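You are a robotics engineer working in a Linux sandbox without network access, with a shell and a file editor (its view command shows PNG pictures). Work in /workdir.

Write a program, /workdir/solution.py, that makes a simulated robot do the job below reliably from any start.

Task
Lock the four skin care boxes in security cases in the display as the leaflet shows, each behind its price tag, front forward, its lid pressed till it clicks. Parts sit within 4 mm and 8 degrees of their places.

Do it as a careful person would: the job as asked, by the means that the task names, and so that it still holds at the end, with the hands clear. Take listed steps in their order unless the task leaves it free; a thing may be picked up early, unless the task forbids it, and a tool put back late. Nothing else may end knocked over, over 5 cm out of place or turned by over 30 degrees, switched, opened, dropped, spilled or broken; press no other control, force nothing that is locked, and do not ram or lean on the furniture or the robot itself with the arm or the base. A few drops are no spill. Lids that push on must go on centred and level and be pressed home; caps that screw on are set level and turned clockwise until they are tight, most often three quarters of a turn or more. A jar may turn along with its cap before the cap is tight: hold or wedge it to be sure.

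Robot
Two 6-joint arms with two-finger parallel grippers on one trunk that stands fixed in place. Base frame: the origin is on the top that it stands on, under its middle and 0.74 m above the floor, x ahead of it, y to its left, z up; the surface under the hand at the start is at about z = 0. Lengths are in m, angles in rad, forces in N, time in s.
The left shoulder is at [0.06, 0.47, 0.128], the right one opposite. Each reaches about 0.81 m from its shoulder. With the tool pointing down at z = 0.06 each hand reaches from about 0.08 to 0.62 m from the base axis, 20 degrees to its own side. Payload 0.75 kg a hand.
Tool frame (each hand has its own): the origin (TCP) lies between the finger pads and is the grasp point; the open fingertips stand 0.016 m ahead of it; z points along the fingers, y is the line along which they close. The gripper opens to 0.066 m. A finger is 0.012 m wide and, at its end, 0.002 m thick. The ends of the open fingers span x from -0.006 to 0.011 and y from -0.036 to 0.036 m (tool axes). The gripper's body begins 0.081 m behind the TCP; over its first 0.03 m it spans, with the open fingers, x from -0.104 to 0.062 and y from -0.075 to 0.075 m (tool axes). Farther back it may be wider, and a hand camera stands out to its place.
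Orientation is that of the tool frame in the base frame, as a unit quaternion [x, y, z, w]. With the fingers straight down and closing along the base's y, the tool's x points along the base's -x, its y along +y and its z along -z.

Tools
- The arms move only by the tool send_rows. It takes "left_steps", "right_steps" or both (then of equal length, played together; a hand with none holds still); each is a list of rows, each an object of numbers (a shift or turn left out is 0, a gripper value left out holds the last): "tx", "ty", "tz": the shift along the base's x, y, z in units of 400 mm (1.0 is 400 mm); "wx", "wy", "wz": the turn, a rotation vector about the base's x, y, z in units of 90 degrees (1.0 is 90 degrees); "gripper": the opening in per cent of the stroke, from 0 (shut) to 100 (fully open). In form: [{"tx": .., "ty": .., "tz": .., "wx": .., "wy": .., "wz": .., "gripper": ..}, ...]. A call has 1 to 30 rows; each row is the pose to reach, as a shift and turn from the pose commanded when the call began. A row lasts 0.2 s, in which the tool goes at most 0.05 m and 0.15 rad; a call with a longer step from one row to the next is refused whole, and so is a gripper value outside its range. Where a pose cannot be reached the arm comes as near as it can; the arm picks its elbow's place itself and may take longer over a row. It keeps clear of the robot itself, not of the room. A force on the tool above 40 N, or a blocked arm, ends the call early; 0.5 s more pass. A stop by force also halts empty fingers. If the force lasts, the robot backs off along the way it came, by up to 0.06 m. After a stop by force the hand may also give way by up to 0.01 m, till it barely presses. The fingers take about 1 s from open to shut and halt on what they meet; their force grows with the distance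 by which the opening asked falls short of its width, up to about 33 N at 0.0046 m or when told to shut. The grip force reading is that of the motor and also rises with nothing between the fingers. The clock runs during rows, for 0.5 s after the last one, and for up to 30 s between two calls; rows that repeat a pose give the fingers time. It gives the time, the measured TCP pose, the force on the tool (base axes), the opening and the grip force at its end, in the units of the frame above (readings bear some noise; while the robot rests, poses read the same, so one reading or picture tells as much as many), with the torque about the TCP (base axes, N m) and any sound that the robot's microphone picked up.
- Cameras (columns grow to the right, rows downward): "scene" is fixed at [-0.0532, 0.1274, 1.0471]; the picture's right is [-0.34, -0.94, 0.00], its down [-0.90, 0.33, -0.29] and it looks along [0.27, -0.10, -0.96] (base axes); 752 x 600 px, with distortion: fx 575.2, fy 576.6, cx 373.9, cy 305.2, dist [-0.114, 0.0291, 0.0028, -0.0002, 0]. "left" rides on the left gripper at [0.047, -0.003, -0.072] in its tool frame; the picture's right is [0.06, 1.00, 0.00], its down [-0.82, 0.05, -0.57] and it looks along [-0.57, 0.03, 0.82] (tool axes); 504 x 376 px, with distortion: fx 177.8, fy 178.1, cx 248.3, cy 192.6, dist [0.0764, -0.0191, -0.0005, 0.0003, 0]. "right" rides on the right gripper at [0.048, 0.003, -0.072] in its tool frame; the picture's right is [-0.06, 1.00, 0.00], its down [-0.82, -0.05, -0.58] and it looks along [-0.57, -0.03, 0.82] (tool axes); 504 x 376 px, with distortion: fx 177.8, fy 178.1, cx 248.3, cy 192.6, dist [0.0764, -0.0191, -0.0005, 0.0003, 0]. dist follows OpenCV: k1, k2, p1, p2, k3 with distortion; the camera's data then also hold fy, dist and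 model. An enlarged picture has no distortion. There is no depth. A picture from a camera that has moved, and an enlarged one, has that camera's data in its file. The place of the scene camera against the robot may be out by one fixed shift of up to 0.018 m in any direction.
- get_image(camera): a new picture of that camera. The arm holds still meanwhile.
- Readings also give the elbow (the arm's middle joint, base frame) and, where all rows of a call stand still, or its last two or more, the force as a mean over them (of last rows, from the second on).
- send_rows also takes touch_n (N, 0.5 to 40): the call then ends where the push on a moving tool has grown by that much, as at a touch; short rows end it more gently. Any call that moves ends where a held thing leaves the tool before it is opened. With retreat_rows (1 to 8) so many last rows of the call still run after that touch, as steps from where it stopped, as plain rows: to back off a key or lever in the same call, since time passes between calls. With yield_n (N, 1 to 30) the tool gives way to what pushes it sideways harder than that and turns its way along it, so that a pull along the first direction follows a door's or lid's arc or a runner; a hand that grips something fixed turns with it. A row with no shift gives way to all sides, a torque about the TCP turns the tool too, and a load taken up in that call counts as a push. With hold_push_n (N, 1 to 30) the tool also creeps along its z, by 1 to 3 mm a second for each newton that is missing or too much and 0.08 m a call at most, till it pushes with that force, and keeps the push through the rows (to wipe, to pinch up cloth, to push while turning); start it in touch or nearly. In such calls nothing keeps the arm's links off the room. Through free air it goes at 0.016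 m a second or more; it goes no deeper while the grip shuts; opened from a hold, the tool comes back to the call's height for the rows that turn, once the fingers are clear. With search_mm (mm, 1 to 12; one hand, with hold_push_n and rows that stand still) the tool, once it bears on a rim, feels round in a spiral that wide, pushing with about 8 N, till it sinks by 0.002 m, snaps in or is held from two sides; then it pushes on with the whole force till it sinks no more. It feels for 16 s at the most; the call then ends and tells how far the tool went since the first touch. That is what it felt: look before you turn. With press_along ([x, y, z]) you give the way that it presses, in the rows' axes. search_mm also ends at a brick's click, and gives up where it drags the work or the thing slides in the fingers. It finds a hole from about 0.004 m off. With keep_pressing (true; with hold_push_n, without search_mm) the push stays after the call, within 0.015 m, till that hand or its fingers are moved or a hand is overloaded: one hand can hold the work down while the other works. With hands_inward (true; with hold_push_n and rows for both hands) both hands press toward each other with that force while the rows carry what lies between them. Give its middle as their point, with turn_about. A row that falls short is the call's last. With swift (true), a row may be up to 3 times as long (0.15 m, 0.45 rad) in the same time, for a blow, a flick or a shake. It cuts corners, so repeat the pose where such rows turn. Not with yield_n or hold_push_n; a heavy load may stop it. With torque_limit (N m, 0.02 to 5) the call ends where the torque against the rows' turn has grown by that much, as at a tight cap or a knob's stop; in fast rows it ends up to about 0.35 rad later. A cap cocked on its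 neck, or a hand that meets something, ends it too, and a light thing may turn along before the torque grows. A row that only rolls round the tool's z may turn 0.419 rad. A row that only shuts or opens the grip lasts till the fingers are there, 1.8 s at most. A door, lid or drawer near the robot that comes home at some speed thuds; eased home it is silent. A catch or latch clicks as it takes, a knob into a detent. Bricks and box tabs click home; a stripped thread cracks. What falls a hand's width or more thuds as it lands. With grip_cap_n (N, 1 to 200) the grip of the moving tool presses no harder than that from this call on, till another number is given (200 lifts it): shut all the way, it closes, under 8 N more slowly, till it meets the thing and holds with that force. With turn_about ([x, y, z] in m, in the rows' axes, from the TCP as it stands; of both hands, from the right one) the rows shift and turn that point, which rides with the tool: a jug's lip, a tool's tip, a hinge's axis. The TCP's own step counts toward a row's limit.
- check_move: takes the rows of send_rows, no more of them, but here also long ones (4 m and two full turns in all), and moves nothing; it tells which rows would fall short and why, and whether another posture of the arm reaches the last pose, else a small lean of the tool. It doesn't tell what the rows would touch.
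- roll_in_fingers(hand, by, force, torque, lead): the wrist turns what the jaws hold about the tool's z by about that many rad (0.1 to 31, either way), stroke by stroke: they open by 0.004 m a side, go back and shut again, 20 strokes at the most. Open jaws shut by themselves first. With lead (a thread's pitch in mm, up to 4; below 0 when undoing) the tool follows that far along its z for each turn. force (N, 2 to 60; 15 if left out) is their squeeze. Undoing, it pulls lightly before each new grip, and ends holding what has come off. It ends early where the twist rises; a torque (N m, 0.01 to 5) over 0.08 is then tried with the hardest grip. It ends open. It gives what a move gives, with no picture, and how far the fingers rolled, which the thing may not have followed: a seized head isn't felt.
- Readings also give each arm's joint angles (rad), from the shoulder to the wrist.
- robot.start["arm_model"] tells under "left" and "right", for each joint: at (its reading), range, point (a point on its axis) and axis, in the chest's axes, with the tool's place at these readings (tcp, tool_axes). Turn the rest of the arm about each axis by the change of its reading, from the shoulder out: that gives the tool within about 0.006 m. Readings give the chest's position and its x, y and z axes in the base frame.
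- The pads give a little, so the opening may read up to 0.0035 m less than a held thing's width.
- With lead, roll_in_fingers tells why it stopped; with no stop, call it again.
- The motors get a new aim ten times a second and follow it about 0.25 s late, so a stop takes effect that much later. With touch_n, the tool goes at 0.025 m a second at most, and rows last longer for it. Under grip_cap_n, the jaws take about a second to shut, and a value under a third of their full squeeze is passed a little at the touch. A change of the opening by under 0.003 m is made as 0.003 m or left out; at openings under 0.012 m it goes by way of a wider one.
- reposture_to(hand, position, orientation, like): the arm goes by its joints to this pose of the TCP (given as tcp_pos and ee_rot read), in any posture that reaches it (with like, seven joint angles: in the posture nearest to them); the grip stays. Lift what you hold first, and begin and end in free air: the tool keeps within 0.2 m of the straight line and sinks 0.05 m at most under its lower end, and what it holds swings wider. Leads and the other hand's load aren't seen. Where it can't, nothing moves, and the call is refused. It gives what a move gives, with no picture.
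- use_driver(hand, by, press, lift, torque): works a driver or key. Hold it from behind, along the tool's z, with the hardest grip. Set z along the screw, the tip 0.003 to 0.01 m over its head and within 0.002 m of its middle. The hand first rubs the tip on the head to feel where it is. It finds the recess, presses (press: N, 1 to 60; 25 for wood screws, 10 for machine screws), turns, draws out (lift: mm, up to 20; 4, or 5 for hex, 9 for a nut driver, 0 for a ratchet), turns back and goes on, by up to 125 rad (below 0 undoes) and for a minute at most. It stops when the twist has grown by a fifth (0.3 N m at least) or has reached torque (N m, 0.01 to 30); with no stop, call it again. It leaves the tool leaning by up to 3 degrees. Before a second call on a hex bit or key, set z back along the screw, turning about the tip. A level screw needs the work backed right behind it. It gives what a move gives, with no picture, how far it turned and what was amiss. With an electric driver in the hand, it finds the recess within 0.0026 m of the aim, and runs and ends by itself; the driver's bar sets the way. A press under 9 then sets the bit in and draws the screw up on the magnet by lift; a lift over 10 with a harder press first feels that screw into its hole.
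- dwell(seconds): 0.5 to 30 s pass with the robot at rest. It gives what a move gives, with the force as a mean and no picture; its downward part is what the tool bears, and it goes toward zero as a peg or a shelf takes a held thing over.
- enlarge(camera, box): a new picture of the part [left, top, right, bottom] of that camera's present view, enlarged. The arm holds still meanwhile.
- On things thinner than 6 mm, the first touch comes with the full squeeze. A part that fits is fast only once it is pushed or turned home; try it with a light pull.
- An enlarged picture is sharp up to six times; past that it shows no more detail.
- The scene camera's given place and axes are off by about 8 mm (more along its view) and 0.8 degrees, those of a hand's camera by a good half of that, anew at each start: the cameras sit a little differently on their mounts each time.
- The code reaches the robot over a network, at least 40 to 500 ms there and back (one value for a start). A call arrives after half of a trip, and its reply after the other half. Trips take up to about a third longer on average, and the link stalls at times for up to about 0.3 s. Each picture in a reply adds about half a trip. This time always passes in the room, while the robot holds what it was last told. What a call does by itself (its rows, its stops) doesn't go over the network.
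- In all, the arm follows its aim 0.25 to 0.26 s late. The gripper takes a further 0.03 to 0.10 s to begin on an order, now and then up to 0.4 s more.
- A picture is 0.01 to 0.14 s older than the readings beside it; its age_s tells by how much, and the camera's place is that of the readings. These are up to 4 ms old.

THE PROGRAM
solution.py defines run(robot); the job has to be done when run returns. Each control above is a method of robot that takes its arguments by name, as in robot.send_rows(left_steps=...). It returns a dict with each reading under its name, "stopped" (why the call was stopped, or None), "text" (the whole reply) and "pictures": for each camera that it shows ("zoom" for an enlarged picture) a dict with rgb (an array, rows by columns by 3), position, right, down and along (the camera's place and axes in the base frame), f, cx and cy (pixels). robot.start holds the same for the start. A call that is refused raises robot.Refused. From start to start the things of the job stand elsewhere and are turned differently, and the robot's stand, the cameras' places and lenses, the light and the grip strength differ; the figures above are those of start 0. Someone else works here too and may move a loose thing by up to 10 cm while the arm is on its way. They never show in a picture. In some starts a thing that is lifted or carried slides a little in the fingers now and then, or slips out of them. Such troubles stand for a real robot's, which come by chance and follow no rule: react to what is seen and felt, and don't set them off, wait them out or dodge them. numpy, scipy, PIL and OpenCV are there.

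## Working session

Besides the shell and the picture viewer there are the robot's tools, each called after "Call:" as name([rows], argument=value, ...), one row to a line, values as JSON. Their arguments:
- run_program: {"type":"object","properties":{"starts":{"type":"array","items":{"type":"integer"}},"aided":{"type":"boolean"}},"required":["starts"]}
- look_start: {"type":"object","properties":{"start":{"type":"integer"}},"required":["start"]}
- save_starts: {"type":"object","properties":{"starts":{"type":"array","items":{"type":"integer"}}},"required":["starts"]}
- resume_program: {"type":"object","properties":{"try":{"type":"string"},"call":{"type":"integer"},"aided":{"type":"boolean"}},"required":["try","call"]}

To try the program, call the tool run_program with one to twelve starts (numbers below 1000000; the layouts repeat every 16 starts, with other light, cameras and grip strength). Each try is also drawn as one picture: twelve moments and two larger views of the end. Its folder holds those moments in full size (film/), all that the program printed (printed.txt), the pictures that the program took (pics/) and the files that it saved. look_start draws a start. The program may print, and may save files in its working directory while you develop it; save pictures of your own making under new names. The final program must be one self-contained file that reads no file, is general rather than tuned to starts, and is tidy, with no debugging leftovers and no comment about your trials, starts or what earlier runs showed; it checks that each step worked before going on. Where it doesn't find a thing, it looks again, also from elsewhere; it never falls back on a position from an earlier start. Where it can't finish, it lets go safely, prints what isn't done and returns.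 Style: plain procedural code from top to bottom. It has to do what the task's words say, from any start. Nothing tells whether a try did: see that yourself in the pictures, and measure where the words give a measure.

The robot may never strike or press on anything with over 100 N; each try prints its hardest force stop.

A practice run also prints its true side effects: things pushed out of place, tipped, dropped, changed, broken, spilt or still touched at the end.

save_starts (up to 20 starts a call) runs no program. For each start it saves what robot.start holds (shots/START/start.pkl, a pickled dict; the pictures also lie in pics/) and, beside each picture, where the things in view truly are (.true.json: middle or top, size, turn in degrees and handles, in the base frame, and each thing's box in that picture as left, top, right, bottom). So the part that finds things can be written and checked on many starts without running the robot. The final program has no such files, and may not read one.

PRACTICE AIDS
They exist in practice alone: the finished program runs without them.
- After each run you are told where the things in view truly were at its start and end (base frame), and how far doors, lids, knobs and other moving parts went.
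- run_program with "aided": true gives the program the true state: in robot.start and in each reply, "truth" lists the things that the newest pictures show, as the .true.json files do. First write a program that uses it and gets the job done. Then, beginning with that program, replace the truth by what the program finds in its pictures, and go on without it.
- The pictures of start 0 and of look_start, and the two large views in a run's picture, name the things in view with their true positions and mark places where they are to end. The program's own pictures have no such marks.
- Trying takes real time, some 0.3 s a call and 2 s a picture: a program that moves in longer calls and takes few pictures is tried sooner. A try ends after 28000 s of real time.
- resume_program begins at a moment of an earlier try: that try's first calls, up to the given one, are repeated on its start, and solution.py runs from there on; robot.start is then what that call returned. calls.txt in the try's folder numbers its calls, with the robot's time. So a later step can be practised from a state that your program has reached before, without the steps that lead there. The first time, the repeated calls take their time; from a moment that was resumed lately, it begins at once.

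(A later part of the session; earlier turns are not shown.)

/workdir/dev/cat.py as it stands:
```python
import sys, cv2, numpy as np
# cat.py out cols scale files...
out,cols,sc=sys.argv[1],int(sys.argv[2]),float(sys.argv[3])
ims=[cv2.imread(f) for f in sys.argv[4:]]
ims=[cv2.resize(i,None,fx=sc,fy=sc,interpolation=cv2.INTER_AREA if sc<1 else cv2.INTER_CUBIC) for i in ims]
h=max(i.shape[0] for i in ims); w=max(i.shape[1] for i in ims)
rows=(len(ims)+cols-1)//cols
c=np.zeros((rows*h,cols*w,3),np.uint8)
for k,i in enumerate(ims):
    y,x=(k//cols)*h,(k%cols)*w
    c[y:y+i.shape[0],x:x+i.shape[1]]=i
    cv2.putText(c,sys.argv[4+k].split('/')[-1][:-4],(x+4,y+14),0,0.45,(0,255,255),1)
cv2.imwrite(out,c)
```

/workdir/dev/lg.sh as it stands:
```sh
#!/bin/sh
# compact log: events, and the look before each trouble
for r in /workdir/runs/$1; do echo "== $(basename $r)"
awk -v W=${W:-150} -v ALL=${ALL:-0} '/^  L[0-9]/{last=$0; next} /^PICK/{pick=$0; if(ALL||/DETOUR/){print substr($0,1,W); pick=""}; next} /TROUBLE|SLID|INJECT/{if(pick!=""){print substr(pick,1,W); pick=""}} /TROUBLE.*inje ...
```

```bash
cd /workdir && dev/lg.sh 019_start36 | head -22;  dev/lg.sh 019_start35 | head -50
```

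```text
== 019_start36
PICK #9 t=6 wide case [ 0.379 -0.08   0.025] right tilt -0 cost 1.3 slot 2 
  INJECT drop in row 9 of 20
  FITS1 wide case 14s m0.93 z35 t26a err[ 1 -1 -1]/26 | m0.89 z41 t123a err[-1 -1  5]/26 | m0.81 z53 t165a err[-19   6  17]/26
  FOUND wide case [ 0.342 -0.061  0.035] m0.87 z35 t26a err[ 0  0 -1]/26 slot None
SURVEY #31 14.5s wc~(342,-61,35) []
PICK #79 t=142 wide case [0.374 0.218 0.025] left tilt -0 cost 1.3 slot 1 
  INJECT drop in row 2 of 27
  FITS2 wide case 1s m0.87 z25 t180 err[2 0 0]/0 | m0.83 z25 t0 err[1 0 0]/0 | m0.45 z33 t0 err[-2 86  0]/0
  FOUND wide case [0.373 0.222 0.025] m0.87 z25 t180 err[2 0 0]/0 slot None
SURVEY #102 1.0s wc~(373,222,25) []
PICK #102 t=171 wide case [0.373 0.222 0.025] left tilt -45 cost 14.7 DETOUR [0.38  0.22  0.032] 
 L031 #106 t=181 l FAIL 0.3s  d:0.42/80 nc:1.00/4 dc:0.65/21 tl:0.72/10 wc:0.33/133 wc:0.41/7
  TROUBLE the wide case is not seen where it was
SURVEY #111 0.1s wc~(373,222,25) []
PICK #111 t=191 wide case [0.373 0.222 0.025] left tilt -45 cost 14.7 DETOUR [0.38  0.22  0.032] 
 L033 #115 t=199 l FAIL 0.3s  d:0.46/87 nc:1.00/4 dc:0.60/22 tl:0.74/10 wc:0.28/132 wc:0.39/8
  TROUBLE the wide case is not seen where it was
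SURVEY #120 0.1s wc~(373,222,26) []
PICK #120 t=210 wide case [0.373 0.222 0.026] left tilt -45 cost 14.7 DETOUR [0.38  0.22  0.032] 
 L036 #126 t=219 l FAIL 0.3s  d:0.49/86 nc:1.00/4 dc:0.61/22 tl:0.72/10 wc:0.24/133 wc:0.40/7
  TROUBLE the wide case is not seen where it was
== 019_start35
PICK #11 t=6 wide case [0.37  0.293 0.025] left tilt 0 cost 1.3 slot 2 
 L004 #15 t=21 l ok 0.2s  d:0.67/76 sf:0.85/28 tl:1.00/4 wl:0.78/38 tc:0.70/40 wc:0.04/99
  TROUBLE the wide case is not seen where it was
  FITS1 wide case 26s m0.83 z25 t0 err[ 1 -1  0]/0 | m0.83 z77 t129a err[-24  -5  52]/0 | m0.74 z59 t130a err[-14  -5  34]/0
  FOUND wide case [0.427 0.282 0.025] m0.91 z25 t0 err[ 0 -1  0]/0 slot None
SURVEY #31 27.2s []
PICK #121 t=216 day cream [0.404 0.184 0.029] left tilt -0 cost 0.0 slot 2 read
  INJECT drop in row 2 of 3
  FITS2 day cream 0s m0.90 z42 t0 err[ 0 -1 -1]/0
  FOUND day cream [0.265 0.017 0.047] m0.78 z47 t2a err[-2  2  4]/0 slot None
SURVEY #149 0.7s []
 L052 #168 t=334 r ok 0.1s  d:0.52/163 s:1.00/47 dc:0.83/22 tl:1.00/50 tl:0.94/18 wl:1.00/21 wc:1.00/17
  TROUBLE it is not seen which way round the day cream is
SURVEY #175 0.2s []
PICK #194 t=404 day cream [0.267 0.014 0.042] right tilt -0 cost 3.7 DETOUR [0.14  0.02  0.031] 
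 L061 #198 t=412 r ok 0.2s  d:0.85/153 s:0.42/24 dc:0.85/44 tl:0.63/26 wl:0.69/28 tc:1.00/29 wc:1.00/14
  TROUBLE the fingers did not close on the day cream
SURVEY #206 0.2s []
PICK #228 t=503 day cream [0.266 0.014 0.042] right tilt -0 cost 3.7 DETOUR [0.14  0.02  0.031] 
 L070 #232 t=512 r ok 0.1s  d:0.82/148 s:0.40/23 dc:0.94/46 tl:0.66/26 wl:0.69/28 tc:1.00/29 wc:1.00/13
  TROUBLE the fingers did not close on the day cream
SURVEY #240 0.2s []
PICK #379 t=869 day cream [0.266 0.014 0.042] right tilt -0 cost 3.7 DETOUR [0.14  0.02  0.031] 
 L124 #385 t=879 r ok 0.1s  d:0.79/130 dc:0.91/47 sf:0.88/35 wl:0.74/35 tc:1.00/16 wc:1.00/13
  TROUBLE the fingers did not close on the day cream
SURVEY #392 0.1s []
PICK #414 t=969 day cream [0.267 0.014 0.042] right tilt -0 cost 3.7 DETOUR [0.14  0.02  0.031] 
 L133 #418 t=977 r ok 0.1s  d:0.80/130 dc:0.98/44 sf:0.88/36 wl:0.73/34 tc:1.00/16 wc:1.00/13
  TROUBLE the fingers did not close on the day cream
SURVEY #425 0.1s []
PICK #446 t=1060 day cream [0.266 0.014 0.042] left tilt -0 cost 3.6 DETOUR [0.14  0.02  0.031] 
 L143 #452 t=1070 l ok 0.1s  d:0.96/111 dc:0.91/44 sf:0.87/46 wl:0.76/24 tc:1.00/17 wc:1.00/27
  TROUBLE the fingers did not close on the day cream
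SURVEY #459 0.1s []
PICK #480 t=1152 day cream [0.267 0.014 0.042] left tilt 0 cost 3.7 DETOUR [0.14  0.02  0.031] 
 L152 #484 t=1161 l ok 0.1s  d:0.83/160 s:0.79/20 nc:0.80/36 dc:0.90/45 sf:0.14/16 tl:0.97/31 wc:1.00/18
  TROUBLE the fingers did not close on the day cream
SURVEY #491 0.1s []
PICK #541 t=1212 tall lid [0.168 0.184 0.017] left tilt 0 cost 0.4 slot 0 
 L164 #549 t=1236 l ok 0.1s  d:0.69/45 tl:0.93/69
  SLID 0.4s [  1.6   0.0  10.7 |-0.10 -0.34 -0.24]
 L168 #559 t=1256 l ok 0.1s  inhand[ 0.0 -0.0 -0.1 | 0.39 -0.09 -0.01] goal[ -0.3 -0.5 14.9 |-0.04 -0.43 -0.27] d:0.88/83 nc:1.00/13 wl:1.00/32 wc:1.00/23 *tl:0.99/59
  SLID 0.4s [  1.6   0.1  -1.1 |-0.45 10.31  0.25]
 L170 #563 t=1260 l ok 0.1s  inhand[ 0.1 -0.0 -0.1 |-0.04 0.47 0.05] goal[ -0.0 0.9 10.6 |-12.49 -1.29 -0.94] d:0.88/75 nc:0.91/13 wl:1.00/34 wc:1.00/22 *tl:0.92/63
  TROUBLE the tall lid does not go in
 L179 #583 t=1286 l ok 0.2s  inhand[ 0.4 -0.0 -0.4 | 0.16 2.23 -0.07] goal[ 0.7 -5.5 6.7 | 3.22 0.26 -0.01] d:0.75/128 s:0.08/10 dc:0.89/19 tl:0.89/31 wl:0.73/14 tc:1.00/9 wc:0.96/
  TROUBLE the tall lid slid in the fingers
   #651 t=1330 send_rows   left hand out of reach, approached as far as the arm can: row 1 (row 1: the arm would meet the robot's body; short by 0.004
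PICK #647 t=1314 wide lid [0.219 0.421 0.017] left tilt -10 cost 2.3 slot 1 
```

```bash
cd /workdir && dev/lg.sh 019_start40 | head -42;  dev/lg.sh 019_start39 | head -30
```

```text
== 019_start40
FIRST d(263,60,13) s(289,-213,49) ['wide lid']
SURVEY #10 0.1s ['wide lid']
  FOUND wide lid [ 0.12  -0.157  0.017] m1.00 z17 t0 err[-3  0  0]/0 slot None
PICK #185 t=261 serum [ 0.289 -0.214  0.049] right tilt -1 cost 2.0 DETOUR [0.12  0.    0.049] read
PICK #198 t=290 serum [0.12  0.    0.049] left tilt 0 cost 0.0 slot 0 read
  INJECT drop in row 15 of 22
  FITS1 serum 1s m0.90 z17 t90 err[-2  1  0]/90
  FOUND serum [0.162 0.123 0.017] m0.90 z17 t90 err[-2  1  0]/90 slot None
  FITS2 wide lid 33s m0.39 z107 t93a err[-109  -72   90]/0 | m0.37 z68 t113a err[-94 -35  51]/0 | m0.37 z58 t155a err[ 174 -141   41]/0
SURVEY #237 35.1s s~(159,122,17) wl(120,-156,17)!missed []
PICK #254 t=386 serum [0.161 0.124 0.017] left tilt 45 cost 5.8 DETOUR [0.08  0.12  0.049] read
 L079 #263 t=411 l ok 0.0s  d:0.77/197 s:1.00/64
  SLID 0.4s [  2.4   0.1   1.7 | 0.25  0.27  0.03]
PICK #271 t=426 serum [0.08  0.12  0.049] left tilt -0 cost 0.0 slot 0 read
 L084 #277 t=434 l ok 0.1s  s:1.00/50 wl:1.00/17
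  SLID 0.5s [-18.3  -0.0   6.9 | 0.31 -20.46 -0.19]
 L097 #306 t=459 l ok 0.2s  d:0.87/162 s:0.34/32 dc:0.93/23 tl:0.85/39 wc:0.88/21 wc:1.00/19 tc:0.58/35
  TROUBLE the serum is not seen where it was set down
  FITS3 serum 2s m0.95 z17 t90 err[-1  0  0]/90
  FOUND serum [0.364 0.173 0.017] m0.88 z17 t90 err[-1 -1  0]/90 slot None
  FITS4 wide lid 36s m0.36 z64 t152a err[ 170 -143   47]/0 | m0.36 z68 t113a err[-98 -28  51]/0 | m0.36 z53 t132a err[ 175 -138   36]/0
SURVEY #339 38.9s s~(364,173,17) wl(120,-157,17)!missed []
PICK #346 t=558 serum [0.364 0.173 0.017] left tilt -36 cost 5.8 DETOUR [0.36  0.3   0.049] read
PICK #358 t=582 serum [0.359 0.301 0.049] left tilt -0 cost 0.0 slot 0 read
 L108 #364 t=590 l ok 0.1s  d:1.00/12 s:1.00/50 tl:0.89/51 wl:0.92/26
  SLID 0.4s [-21.5   0.0   6.8 | 0.13 -21.63 -0.13]
 L119 #390 t=618 l ok 0.3s  d:0.76/156 s:0.36/28 dc:0.88/15 tl:0.85/31 wc:0.96/18 wc:1.00/16 tc:0.31/27
  TROUBLE the serum is not seen where it was set down
  FITS5 serum 14s 
  FITS6 wide lid 38s m0.40 z100 t93a err[-110  -66   83]/0 | m0.37 z50 t127a err[ 177 -137   33]/0 | m0.37 z69 t113a err[-96 -33  52]/0
SURVEY #418 52.7s s(276,174,60)!missed wl(120,-156,17)!missed []
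PICK #426 t=718 wide lid [ 0.12  -0.157  0.017] right tilt 0 cost 0.0 slot 2 read
  INJECT drop in row 5 of 28
  FITS7 wide lid 36s m0.37 z52 t89a err[-90  40  35]/0 | m0.37 z69 t113a err[-96  21  52]/0 | m0.37 z61 t108a err[-99  14  44]/0
  FITS8 serum 10s 
SURVEY #461 46.6s s(276,174,60)!missed wl(133,-134,154)!lost ['wide lid']
  FOUND wide lid [ 0.12  -0.214  0.017] m0.97 z17 t0 err[-4  0  0]/0 slot None
PICK #514 t=860 wide lid [0.143 0.296 0.017] left tilt 0 cost 0.0 slot 1 
 L159 #556 t=907 l ok 0.1s  inhand[ -0.0 0.0 -0.0 |-0.08 0.20 -0.02] goal[ -1.9 -1.5 7.0 | 0.59 -0.51 0.48] d:0.92/62 s:0.00/20 sf:0.88/28 tl:0.97/18 tc:0.22/9 tc:1.00/13 wl:1.00/4
  TROUBLE the wide lid does not go in
PICK #593 t=932 tall lid [0.265 0.315 0.017] left tilt -1 cost 0.0 slot 0 
== 019_start39
PICK #33 t=55 wide case [0.347 0.309 0.025] left tilt 0 cost 1.3 slot 1 
  INJECT drop in row 4 of 16
  FITS1 wide case 1s m0.99 z25 t0 err[0 0 0]/0 | m0.82 z25 t180 err[0 0 0]/0 | m0.44 z25 t0 err[-8  8  0]/0
  FOUND wide case [0.348 0.309 0.025] m0.99 z25 t0 err[0 0 0]/0 slot None
SURVEY #54 1.7s []
PICK #178 t=321 sun fluid [0.331 0.496 0.048] left tilt -18 cost 0.9 slot 3 read
  INJECT drop in row 17 of 27
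  FITS2 sun fluid 1s m1.00 z17 t90 err[0 0 0]/90
  FOUND sun fluid [0.471 0.159 0.017] m0.94 z17 t90 err[ 2 -1  0]/90 slot None
SURVEY #205 1.5s sf~(471,159,17) []
PICK #205 t=388 sun fluid [0.471 0.159 0.017] left tilt -0 cost 11.0 DETOUR [0.12  0.    0.017] read
PICK #220 t=421 sun fluid [0.118 0.    0.017] left tilt 0 cost 11.0 DETOUR [0.12  0.    0.017] read
PICK #231 t=437 sun fluid [0.119 0.002 0.017] left tilt 0 cost 11.0 DETOUR [0.12  0.    0.017] read
PICK #244 t=456 sun fluid [ 0.119 -0.     0.017] left tilt 0 cost 11.0 DETOUR [0.12  0.    0.017] read
PICK #257 t=474 sun fluid [0.119 0.001 0.017] left tilt 0 cost 11.0 DETOUR [0.12  0.    0.017] read
PICK #268 t=491 sun fluid [0.12  0.    0.017] left tilt 0 cost 11.0 DETOUR [0.12  0.    0.017] read
PICK #279 t=507 sun fluid [ 0.119 -0.     0.017] left tilt 0 cost 11.0 DETOUR [0.12  0.    0.017] read
PICK #292 t=526 sun fluid [ 0.12  -0.     0.017] left tilt 0 cost 11.0 DETOUR [0.12  0.    0.017] read
PICK #303 t=542 sun fluid [ 0.118 -0.001  0.017] left tilt 0 cost 11.0 DETOUR [0.12  0.    0.017] read
PICK #318 t=563 sun fluid [0.12  0.002 0.017] left tilt 0 cost 11.0 DETOUR [0.12  0.    0.017] read
PICK #329 t=580 sun fluid [ 0.119 -0.     0.017] left tilt 0 cost 11.0 DETOUR [0.12  0.    0.017] read
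PICK #340 t=596 sun fluid [ 0.119 -0.001  0.017] left tilt 0 cost 11.0 DETOUR [0.12  0.    0.017] read
PICK #351 t=612 sun fluid [ 0.121 -0.     0.017] left tilt 0 cost 11.0 DETOUR [0.12  0.    0.017] read
PICK #366 t=634 sun fluid [ 0.119 -0.001  0.017] left tilt 0 cost 11.0 DETOUR [0.12  0.    0.017] read
PICK #377 t=651 sun fluid [0.12  0.001 0.017] left tilt 0 cost 11.0 DETOUR [0.12  0.    0.017] read
PICK #388 t=667 sun fluid [0.119 0.    0.017] left tilt 0 cost 11.0 DETOUR [0.12  0.    0.017] read
PICK #399 t=684 sun fluid [ 0.12  -0.001  0.017] left tilt 0 cost 11.0 DETOUR [0.12  0.    0.017] read
PICK #410 t=700 sun fluid [0.119 0.    0.017] left tilt 0 cost 11.0 DETOUR [0.12  0.    0.017] read
PICK #423 t=719 sun fluid [0.119 0.001 0.017] left tilt 0 cost 11.0 DETOUR [0.12  0.    0.017] read
```

```bash
cd /workdir && grep -A12 "^PICK #271" runs/019_start40/log.txt | sed 's/  */ /g; s/arm\[[^]]*\]//' | cut -c1-190; python dev/cat.py view/f1.png 2 0.75 runs/019_start40/looks/08[456].jpg runs/019_start40/finds/05_scene.jpg
```

```text
PICK #271 t=426 serum [0.08 0.12 0.049] left tilt -0 cost 0.0 slot 0 read
 L082 #273 t=431 l ok 0.1s  s:0.92/40 wl:1.00/29 wl:0.83/11
 L083 #275 t=433 l ok 0.0s  s:0.99/50 wl:0.94/16
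 L084 #277 t=434 l ok 0.1s  s:1.00/50 wl:1.00/17
 gripped 33.0 force 32
 SLID 0.5s [-18.3 -0.0 6.9 | 0.31 -20.46 -0.19]
 L085 #280 t=439 l ok 0.9s  inhand[-18.2 -0.1 6.7 | 0.41 -20.51 -0.20] goal[-20.6 0.5 89.7 | 0.25 20.61 0.29] d:0.62/244 nc:0.89/22 dc:0.87/26 sf:0.75/22 tl:0.89/49 tc:0.44/30 wl:0.98/16 *s:
 L086 #282 t=442 l ok 0.1s  inhand[ 0.7 -0.1 -0.5 | 0.06 0.21 0.06] goal[ -4.4 -0.4 87.4 |-0.08 -0.08 0.29] d:0.62/124 dc:0.68/30 sf:0.94/34 tl:1.00/41 wc:0.99/25 tc:0.76/9 tc:1.00/19 *s:0.8
 L087 #284 t=443 l ok 0.1s  inhand[ 0.0 0.1 -0.1 |-0.06 -0.01 -0.11] goal[ -4.4 -1.9 86.8 |-0.78 -0.08 0.59] d:0.66/117 dc:0.63/30 sf:0.94/38 tl:0.94/41 wc:0.97/25 tc:0.81/9 tc:1.00/18 *s:0.
 L088 #286 t=444 l ok 0.1s  inhand[ 0.0 0.1 -0.0 |-0.05 -0.01 -0.03] goal[ -4.1 0.3 86.2 |-0.35 0.25 0.07] d:0.70/121 dc:0.79/30 sf:0.93/33 tl:0.93/40 wc:1.00/25 tc:0.78/9 tc:0.96/19 *s:0.88
 L089 #288 t=446 l ok 0.1s  inhand[ 0.0 -0.0 -0.0 | 0.01 0.00 0.06] goal[ -4.1 -1.5 85.3 |-0.24 0.08 0.17] d:0.76/119 dc:0.67/30 sf:0.96/32 tl:0.94/40 wc:0.98/25 tc:0.76/9 tc:0.97/19 *s:0.88
 L090 #290 t=447 l ok 0.1s  inhand[ -0.0 0.1 0.0 |-0.07 0.00 -0.09] goal[ -3.8 -1.7 85.5 |-0.36 -0.10 0.06] d:0.79/116 dc:0.79/30 sf:0.96/32 tl:0.89/37 wc:0.98/24 tc:0.81/9 tc:0.93/19 *s:0.8
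 L091 #292 t=448 l ok 0.1s  inhand[ 0.0 0.0 0.0 |-0.01 0.02 0.01] goal[ -1.3 -1.7 85.9 |-0.55 -0.37 0.02] d:0.77/110 dc:0.66/28 sf:0.94/35 tl:0.88/36 wc:0.97/22 tc:0.00/9 tc:1.00/19 *s:0.88/
```

View /workdir/view/f1.png

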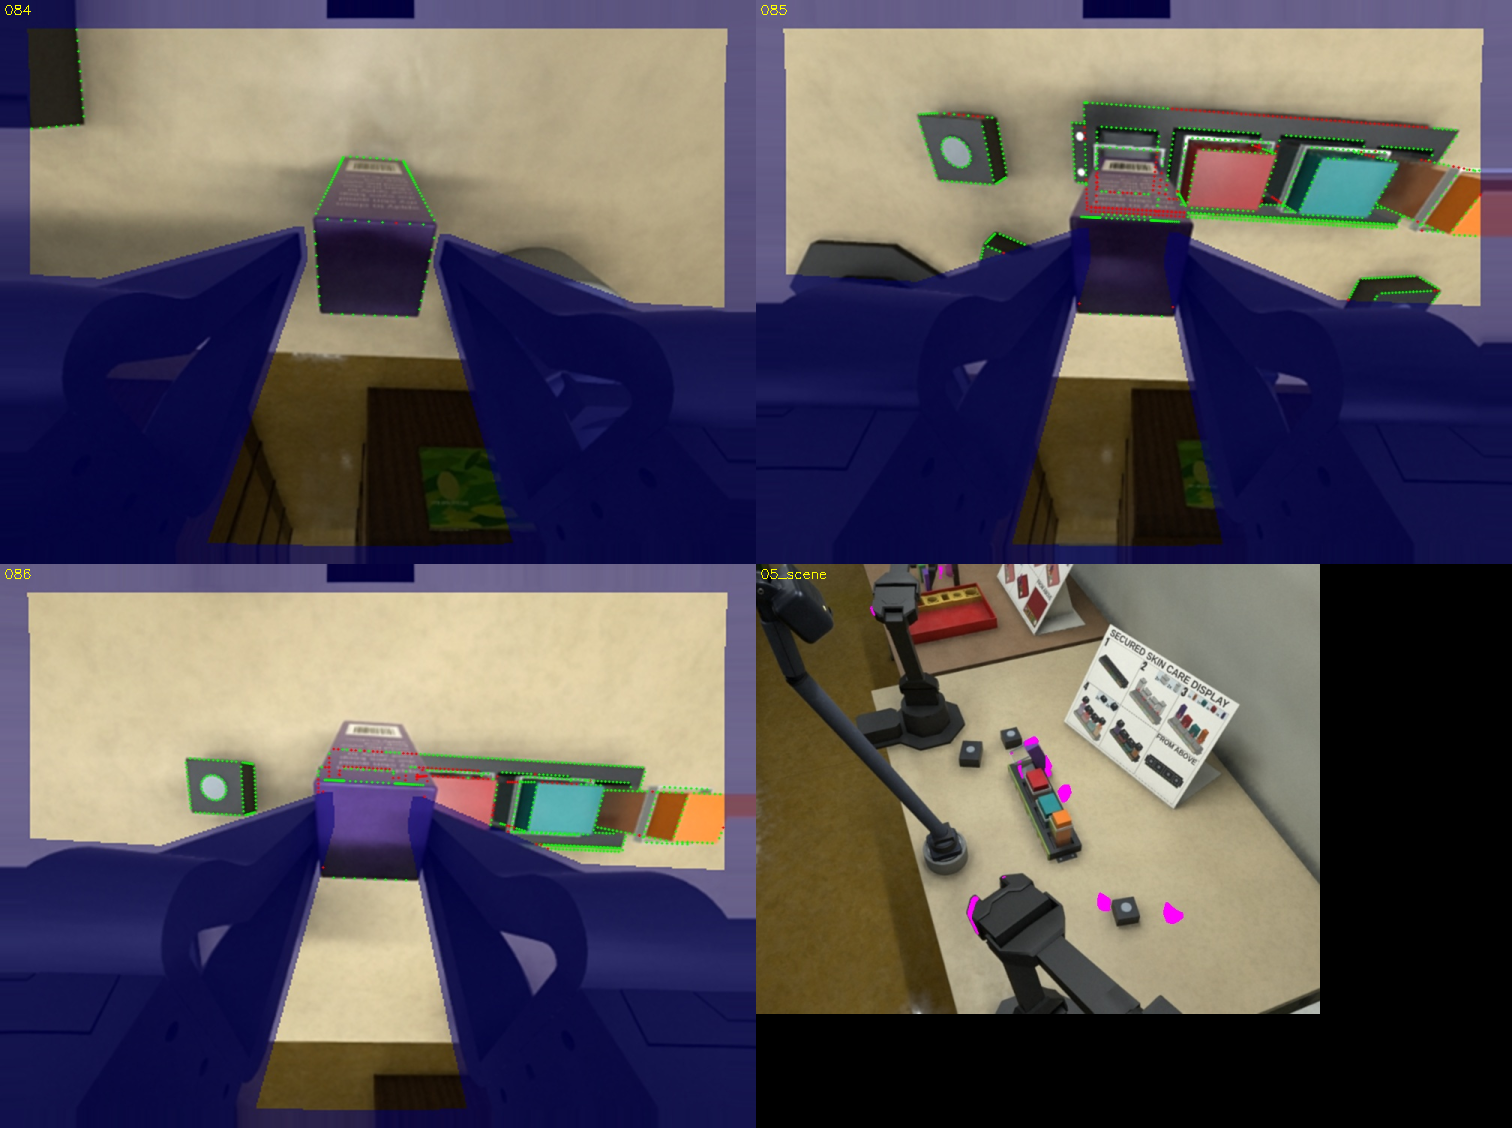

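```bash
cd /workdir && wc -l src/*.py && cat build.sh && cat src/00_head.py src/10_models.py
```

```text
   83 src/00_head.py
  138 src/10_models.py
  242 src/20_vision.py
  214 src/25_search.py
  157 src/27_fallen.py
   52 src/30_arm.py
   86 src/35_motion.py
  218 src/40_eyes.py
  306 src/50_plan.py
  220 src/60_act.py
  131 src/70_find.py
  114 src/90_main.py
 1961 total
#!/bin/sh
cd /workdir
if [ "$1" = final ]; then cat src/*.py > solution.py; else cat src/*.py $2 dev/harness.py > solution.py; fi
python -m py_compile solution.py && wc -l solution.py
"""Lock four skin care boxes in security cases in a display.

Order of work, as on the leaflet: cases into the pockets, boxes into the cases, lids pressed on.
Places come from fitting edge models of the parts to the pictures.  The scene camera finds
the parts; the hand camera then measures the hand, the held part and its place before every grip
and every insertion.
"""
import itertools

import cv2
import numpy as np
from scipy.spatial.transform import Rotation

MM = 0.001
DEG = np.pi / 180
HANDS = ("left", "right")
UP = np.array([0.0, 0.0, 1.0])
STROKE = 0.066
SHOULDER = {"left": np.array([0.06, 0.47, 0.128]), "right": np.array([0.06, -0.47, 0.128])}


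class Trouble(Exception):
    """A step did not work."""


# ---------------------------------------------------------------- poses

def rot_x(a):
    c, s = np.cos(a), np.sin(a)
    return np.array([[1.0, 0, 0], [0, c, -s], [0, s, c]])


def rot_y(a):
    c, s = np.cos(a), np.sin(a)
    return np.array([[c, 0, s], [0, 1.0, 0], [-s, 0, c]])


def rot_z(a):
    c, s = np.cos(a), np.sin(a)
    return np.array([[c, -s, 0], [s, c, 0], [0, 0, 1.0]])


def pose(p=(0, 0, 0), R=np.eye(3)):
    T = np.eye(4)
    T[:3, :3] = R
    T[:3, 3] = p
    return T


def inverse(T):
    return pose(-T[:3, :3].T @ T[:3, 3], T[:3, :3].T)


def place(T, points):
    return np.asarray(points) @ T[:3, :3].T + T[:3, 3]


def shifted(T, by):
    return pose(T[:3, 3] + by, T[:3, :3])


def nudged(T, d):
    """T shifted by d[:3] and turned about its own origin by the rotation vector d[3:]."""
    return pose(T[:3, 3] + d[:3], cv2.Rodrigues(np.array(d[3:], float))[0] @ T[:3, :3])


def offset(A, B):
    """The nudge that takes B to A."""
    return np.r_[A[:3, 3] - B[:3, 3], Rotation.from_matrix(A[:3, :3] @ B[:3, :3].T).as_rotvec()]


def spread(shift_mm, turn_deg):
    """Covariance of a nudge from its standard deviations."""
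    return np.diag(np.r_[np.ones(3) * shift_mm * MM, np.ones(3) * turn_deg * DEG] ** 2)


def norm(v):
    return np.linalg.norm(v, axis=-1)


def unit(v):
    return v / (norm(v)[..., None] + 1e-12)


# ---------------------------------------------------------------- shapes of the things
# A thing's frame lies in the middle of its bounding box, z up, its front towards -y.

SIZE = {name: np.array(size) * MM for name, size in {
    "tall case": (42, 42, 86), "wide case": (64, 48, 50),
    "tall lid": (48, 48, 34), "wide lid": (70, 54, 34),
    "serum": (34, 34, 98), "night cream": (56, 40, 62),
    "day cream": (56, 40, 62), "sun fluid": (34, 34, 98),
    "display": (305, 80.2, 26), "leaflet": (420.5, 300.7, 3)}.items()}
BOXES = ("serum", "night cream", "day cream", "sun fluid")
CASE_FLOOR, CASE_WALL, CASE_BAND, LID_KNOB, POCKET_FLOOR = np.array([3, 1.3, 7, 3, 8]) * MM
# The display's pockets from the robot's left to its right: place along the display, size, box.
POCKETS = ((-117.4 * MM, "tall", "serum"), (-44.15 * MM, "wide", "night cream"),
           (44.15 * MM, "wide", "day cream"), (117.4 * MM, "tall", "sun fluid"))
# A finger's outline as its hand's camera sees it, in tool axes, with y counted from its pad.
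FINGER = np.array([(-25.2, 6.5, -50.1), (-2.2, 0.4, 16.9), (8.5, 0.1, 15.1), (19.2, 22.5, -36.7)]) * MM

# The middle of the pads in tool axes.
PAD = np.array([3, 0, 8]) * MM

# Weights on red, green and blue under which a material stands out from what lies round it.
LIGHT = np.array([0.33, 0.34, 0.33])
CLEAR = np.array([-0.9, 0.0, 1.5])
GREY = np.array([-1.0, 0.0, 1.25])
RIM = np.array([-0.35, 0.2, 1.0])
GREEN = np.array([-0.3, 1.0, -0.7])
TINT = {"serum": np.array([-0.1, -0.9, 0.8]), "night cream": np.array([0.5, -0.9, -0.1]),
        "day cream": np.array([-1.0, 0.3, 0.4]), "sun fluid": np.array([0.8, -0.3, -0.8])}


def edge(a, b, inward, normal, other, outline, crease=(0, 0, 0), width=0.0):
    """An edge of the face with this normal; other is the normal of the face beyond it.

    outline and crease weigh the colours where that other face is turned away and where it is seen.
    With a width, it is a thin line and not a step.
    """
    return np.r_[a, b, inward, normal, other, outline, crease, width]


def block_edges(middle, size, colour):
    edges = []
    for i, j in itertools.permutations(range(3), 2):
        ei, ej, ek = np.eye(3)[[i, j, 3 - i - j]]
        for si, sj in itertools.product((-1, 1), repeat=2):
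            m = middle + (si * ei + sj * ej) * size / 2
            edges.append(edge(m - ek * size / 2, m + ek * size / 2, -sj * ej, si * ei, sj * ej, colour, LIGHT))
    return edges


def outline_edges(corners, colour, normal=UP, width=0.0):
    middle = np.mean(corners, axis=0)
    return [edge(a, b, unit(middle - (a + b) / 2), normal, -normal, colour, width=width)
            for a, b in zip(corners, np.roll(corners, 1, axis=0))]


def rectangle(x, y, z, half_x, half_y):
    return np.array([[x + i * half_x, y + j * half_y, z] for i, j in ((-1, -1), (1, -1), (1, 1), (-1, 1))])


def circle(x, y, z, radius, n):
    a = np.arange(n) * 2 * np.pi / n
    radius = radius / np.cos(np.pi / n)
    return np.c_[x + radius * np.cos(a), y + radius * np.sin(a), np.full(n, z)]


def finger_outline(side, opening):
    return (FINGER + [0, opening / 2, 0]) * [1, side, 1]


def shape_from(edges, blocks):
    """A shape: samples every few millimetres along its edges, and its opaque blocks (middle, size)."""
    edges = np.array(edges)
    count = np.maximum(1, (norm(edges[:, 3:6] - edges[:, :3]) - 2 * MM) // (4 * MM)).astype(int)
    number = np.repeat(np.arange(len(edges)), count)
    e = edges[number]
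    share = np.concatenate([(np.arange(n) + 1.0) / (n + 1) for n in count])[:, None]
    return dict(point=e[:, :3] + share * (e[:, 3:6] - e[:, :3]), along=unit(e[:, 3:6] - e[:, :3]),
                inward=e[:, 6:9], normal=e[:, 9:12], other=e[:, 12:15], outline=e[:, 15:18],
                crease=e[:, 18:21], width=e[:, 21], number=number, blocks=blocks)


def build_shape(kind):
    size = SIZE[kind]
    top = size[2] / 2
    if kind in BOXES:
        blocks = [(np.zeros(3), size)]
        edges = block_edges(*blocks[0], TINT[kind])
    elif kind.endswith("lid"):
        blocks = [(-UP * LID_KNOB / 2, size - UP * LID_KNOB)]
        edges = block_edges(*blocks[0], -LIGHT) + outline_edges(circle(0, 0, top, 11 * MM, 20), LIGHT)
    elif kind.endswith("case"):
        blocks = [(UP * (CASE_FLOOR / 2 - top), np.r_[size[:2], CASE_FLOOR])]
        edges = block_edges(*blocks[0], CLEAR)
        edges += outline_edges(rectangle(0, 0, top, *(size[:2] / 2 - 0.2 * MM)), RIM, width=1.3 * MM)
    elif kind == "leaflet":
        blocks = [(np.zeros(3), size)]
        edges = outline_edges(rectangle(0, 0, top, *size[:2] / 2), LIGHT)
    else:
        rail = np.array([size[0], 3.75 * MM, 27.3 * MM])
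        blocks = [(np.zeros(3), size), (np.array([0, -size[1] - rail[1], rail[2] - size[2]]) / 2, rail)]
        edges = block_edges(*blocks[0], -LIGHT) + block_edges(*blocks[1], GREEN)
        for x, form, _ in POCKETS:
            edges += outline_edges(rectangle(x, 0, top, *(SIZE[form + " case"][:2] / 2 + 4.25 * MM)), -LIGHT)
        tab = np.array([14, 49.6, 2]) * MM
        for side in (-1, 1):
            edges += block_edges(np.array([side * (size[0] + tab[0]), 0, tab[2] - size[2]]) / 2, tab, -LIGHT)
    return shape_from(edges, blocks)


def side_on_case(kind):
    """A case that is seen from the side shows only its floor and the band round its mouth."""
    size, blocks = SIZE[kind], SHAPE[kind]["blocks"]
    edges = block_edges(*blocks[0], GREY)
    for i, side in itertools.product((0, 1), (-1, 1)):
        across = np.eye(3)[i]
        band = np.r_[size[:2], CASE_BAND] * (1 - across) + across * CASE_WALL
        middle = UP * (size[2] - CASE_BAND) / 2 + side * across * (size - CASE_WALL) / 2
        edges += [e for e in block_edges(middle, band, GREY) if e[1 - i] != e[4 - i]]
    return shape_from(edges, blocks)


def upright(T):
    return T[2, 2] > 0.9


def side_on(thing, eye):
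    """Whether a thing is a fallen case that is seen from the side."""
    T = thing["pose"]
    return bool(thing.get("tumbled") and "case" in thing["kind"] and unit(eye - T[:3, 3]) @ T[:3, 2] < 0.75)


SHAPE = {kind: build_shape(kind) for kind in SIZE}
SHAPE.update({kind + " side on": side_on_case(kind) for kind in ("tall case", "wide case")})
SHAPE["fingers"] = shape_from([e for side in (-1, 1) for e in outline_edges(finger_outline(side, STROKE), -LIGHT, -UP)[1:]], [])
# The front and inner edges of the two plates on which the arms stand, in the base frame.
SHAPE["plates"] = shape_from([e for side in (-1, 1) for e in outline_edges(
    (circle(0, 0, 5 * MM, 102.3 * MM, 8) @ rot_z(112.5 * DEG) + SHOULDER["left"] * [1, 1, 0]) * [1, side, 1], -LIGHT)[1:5]], [])
```

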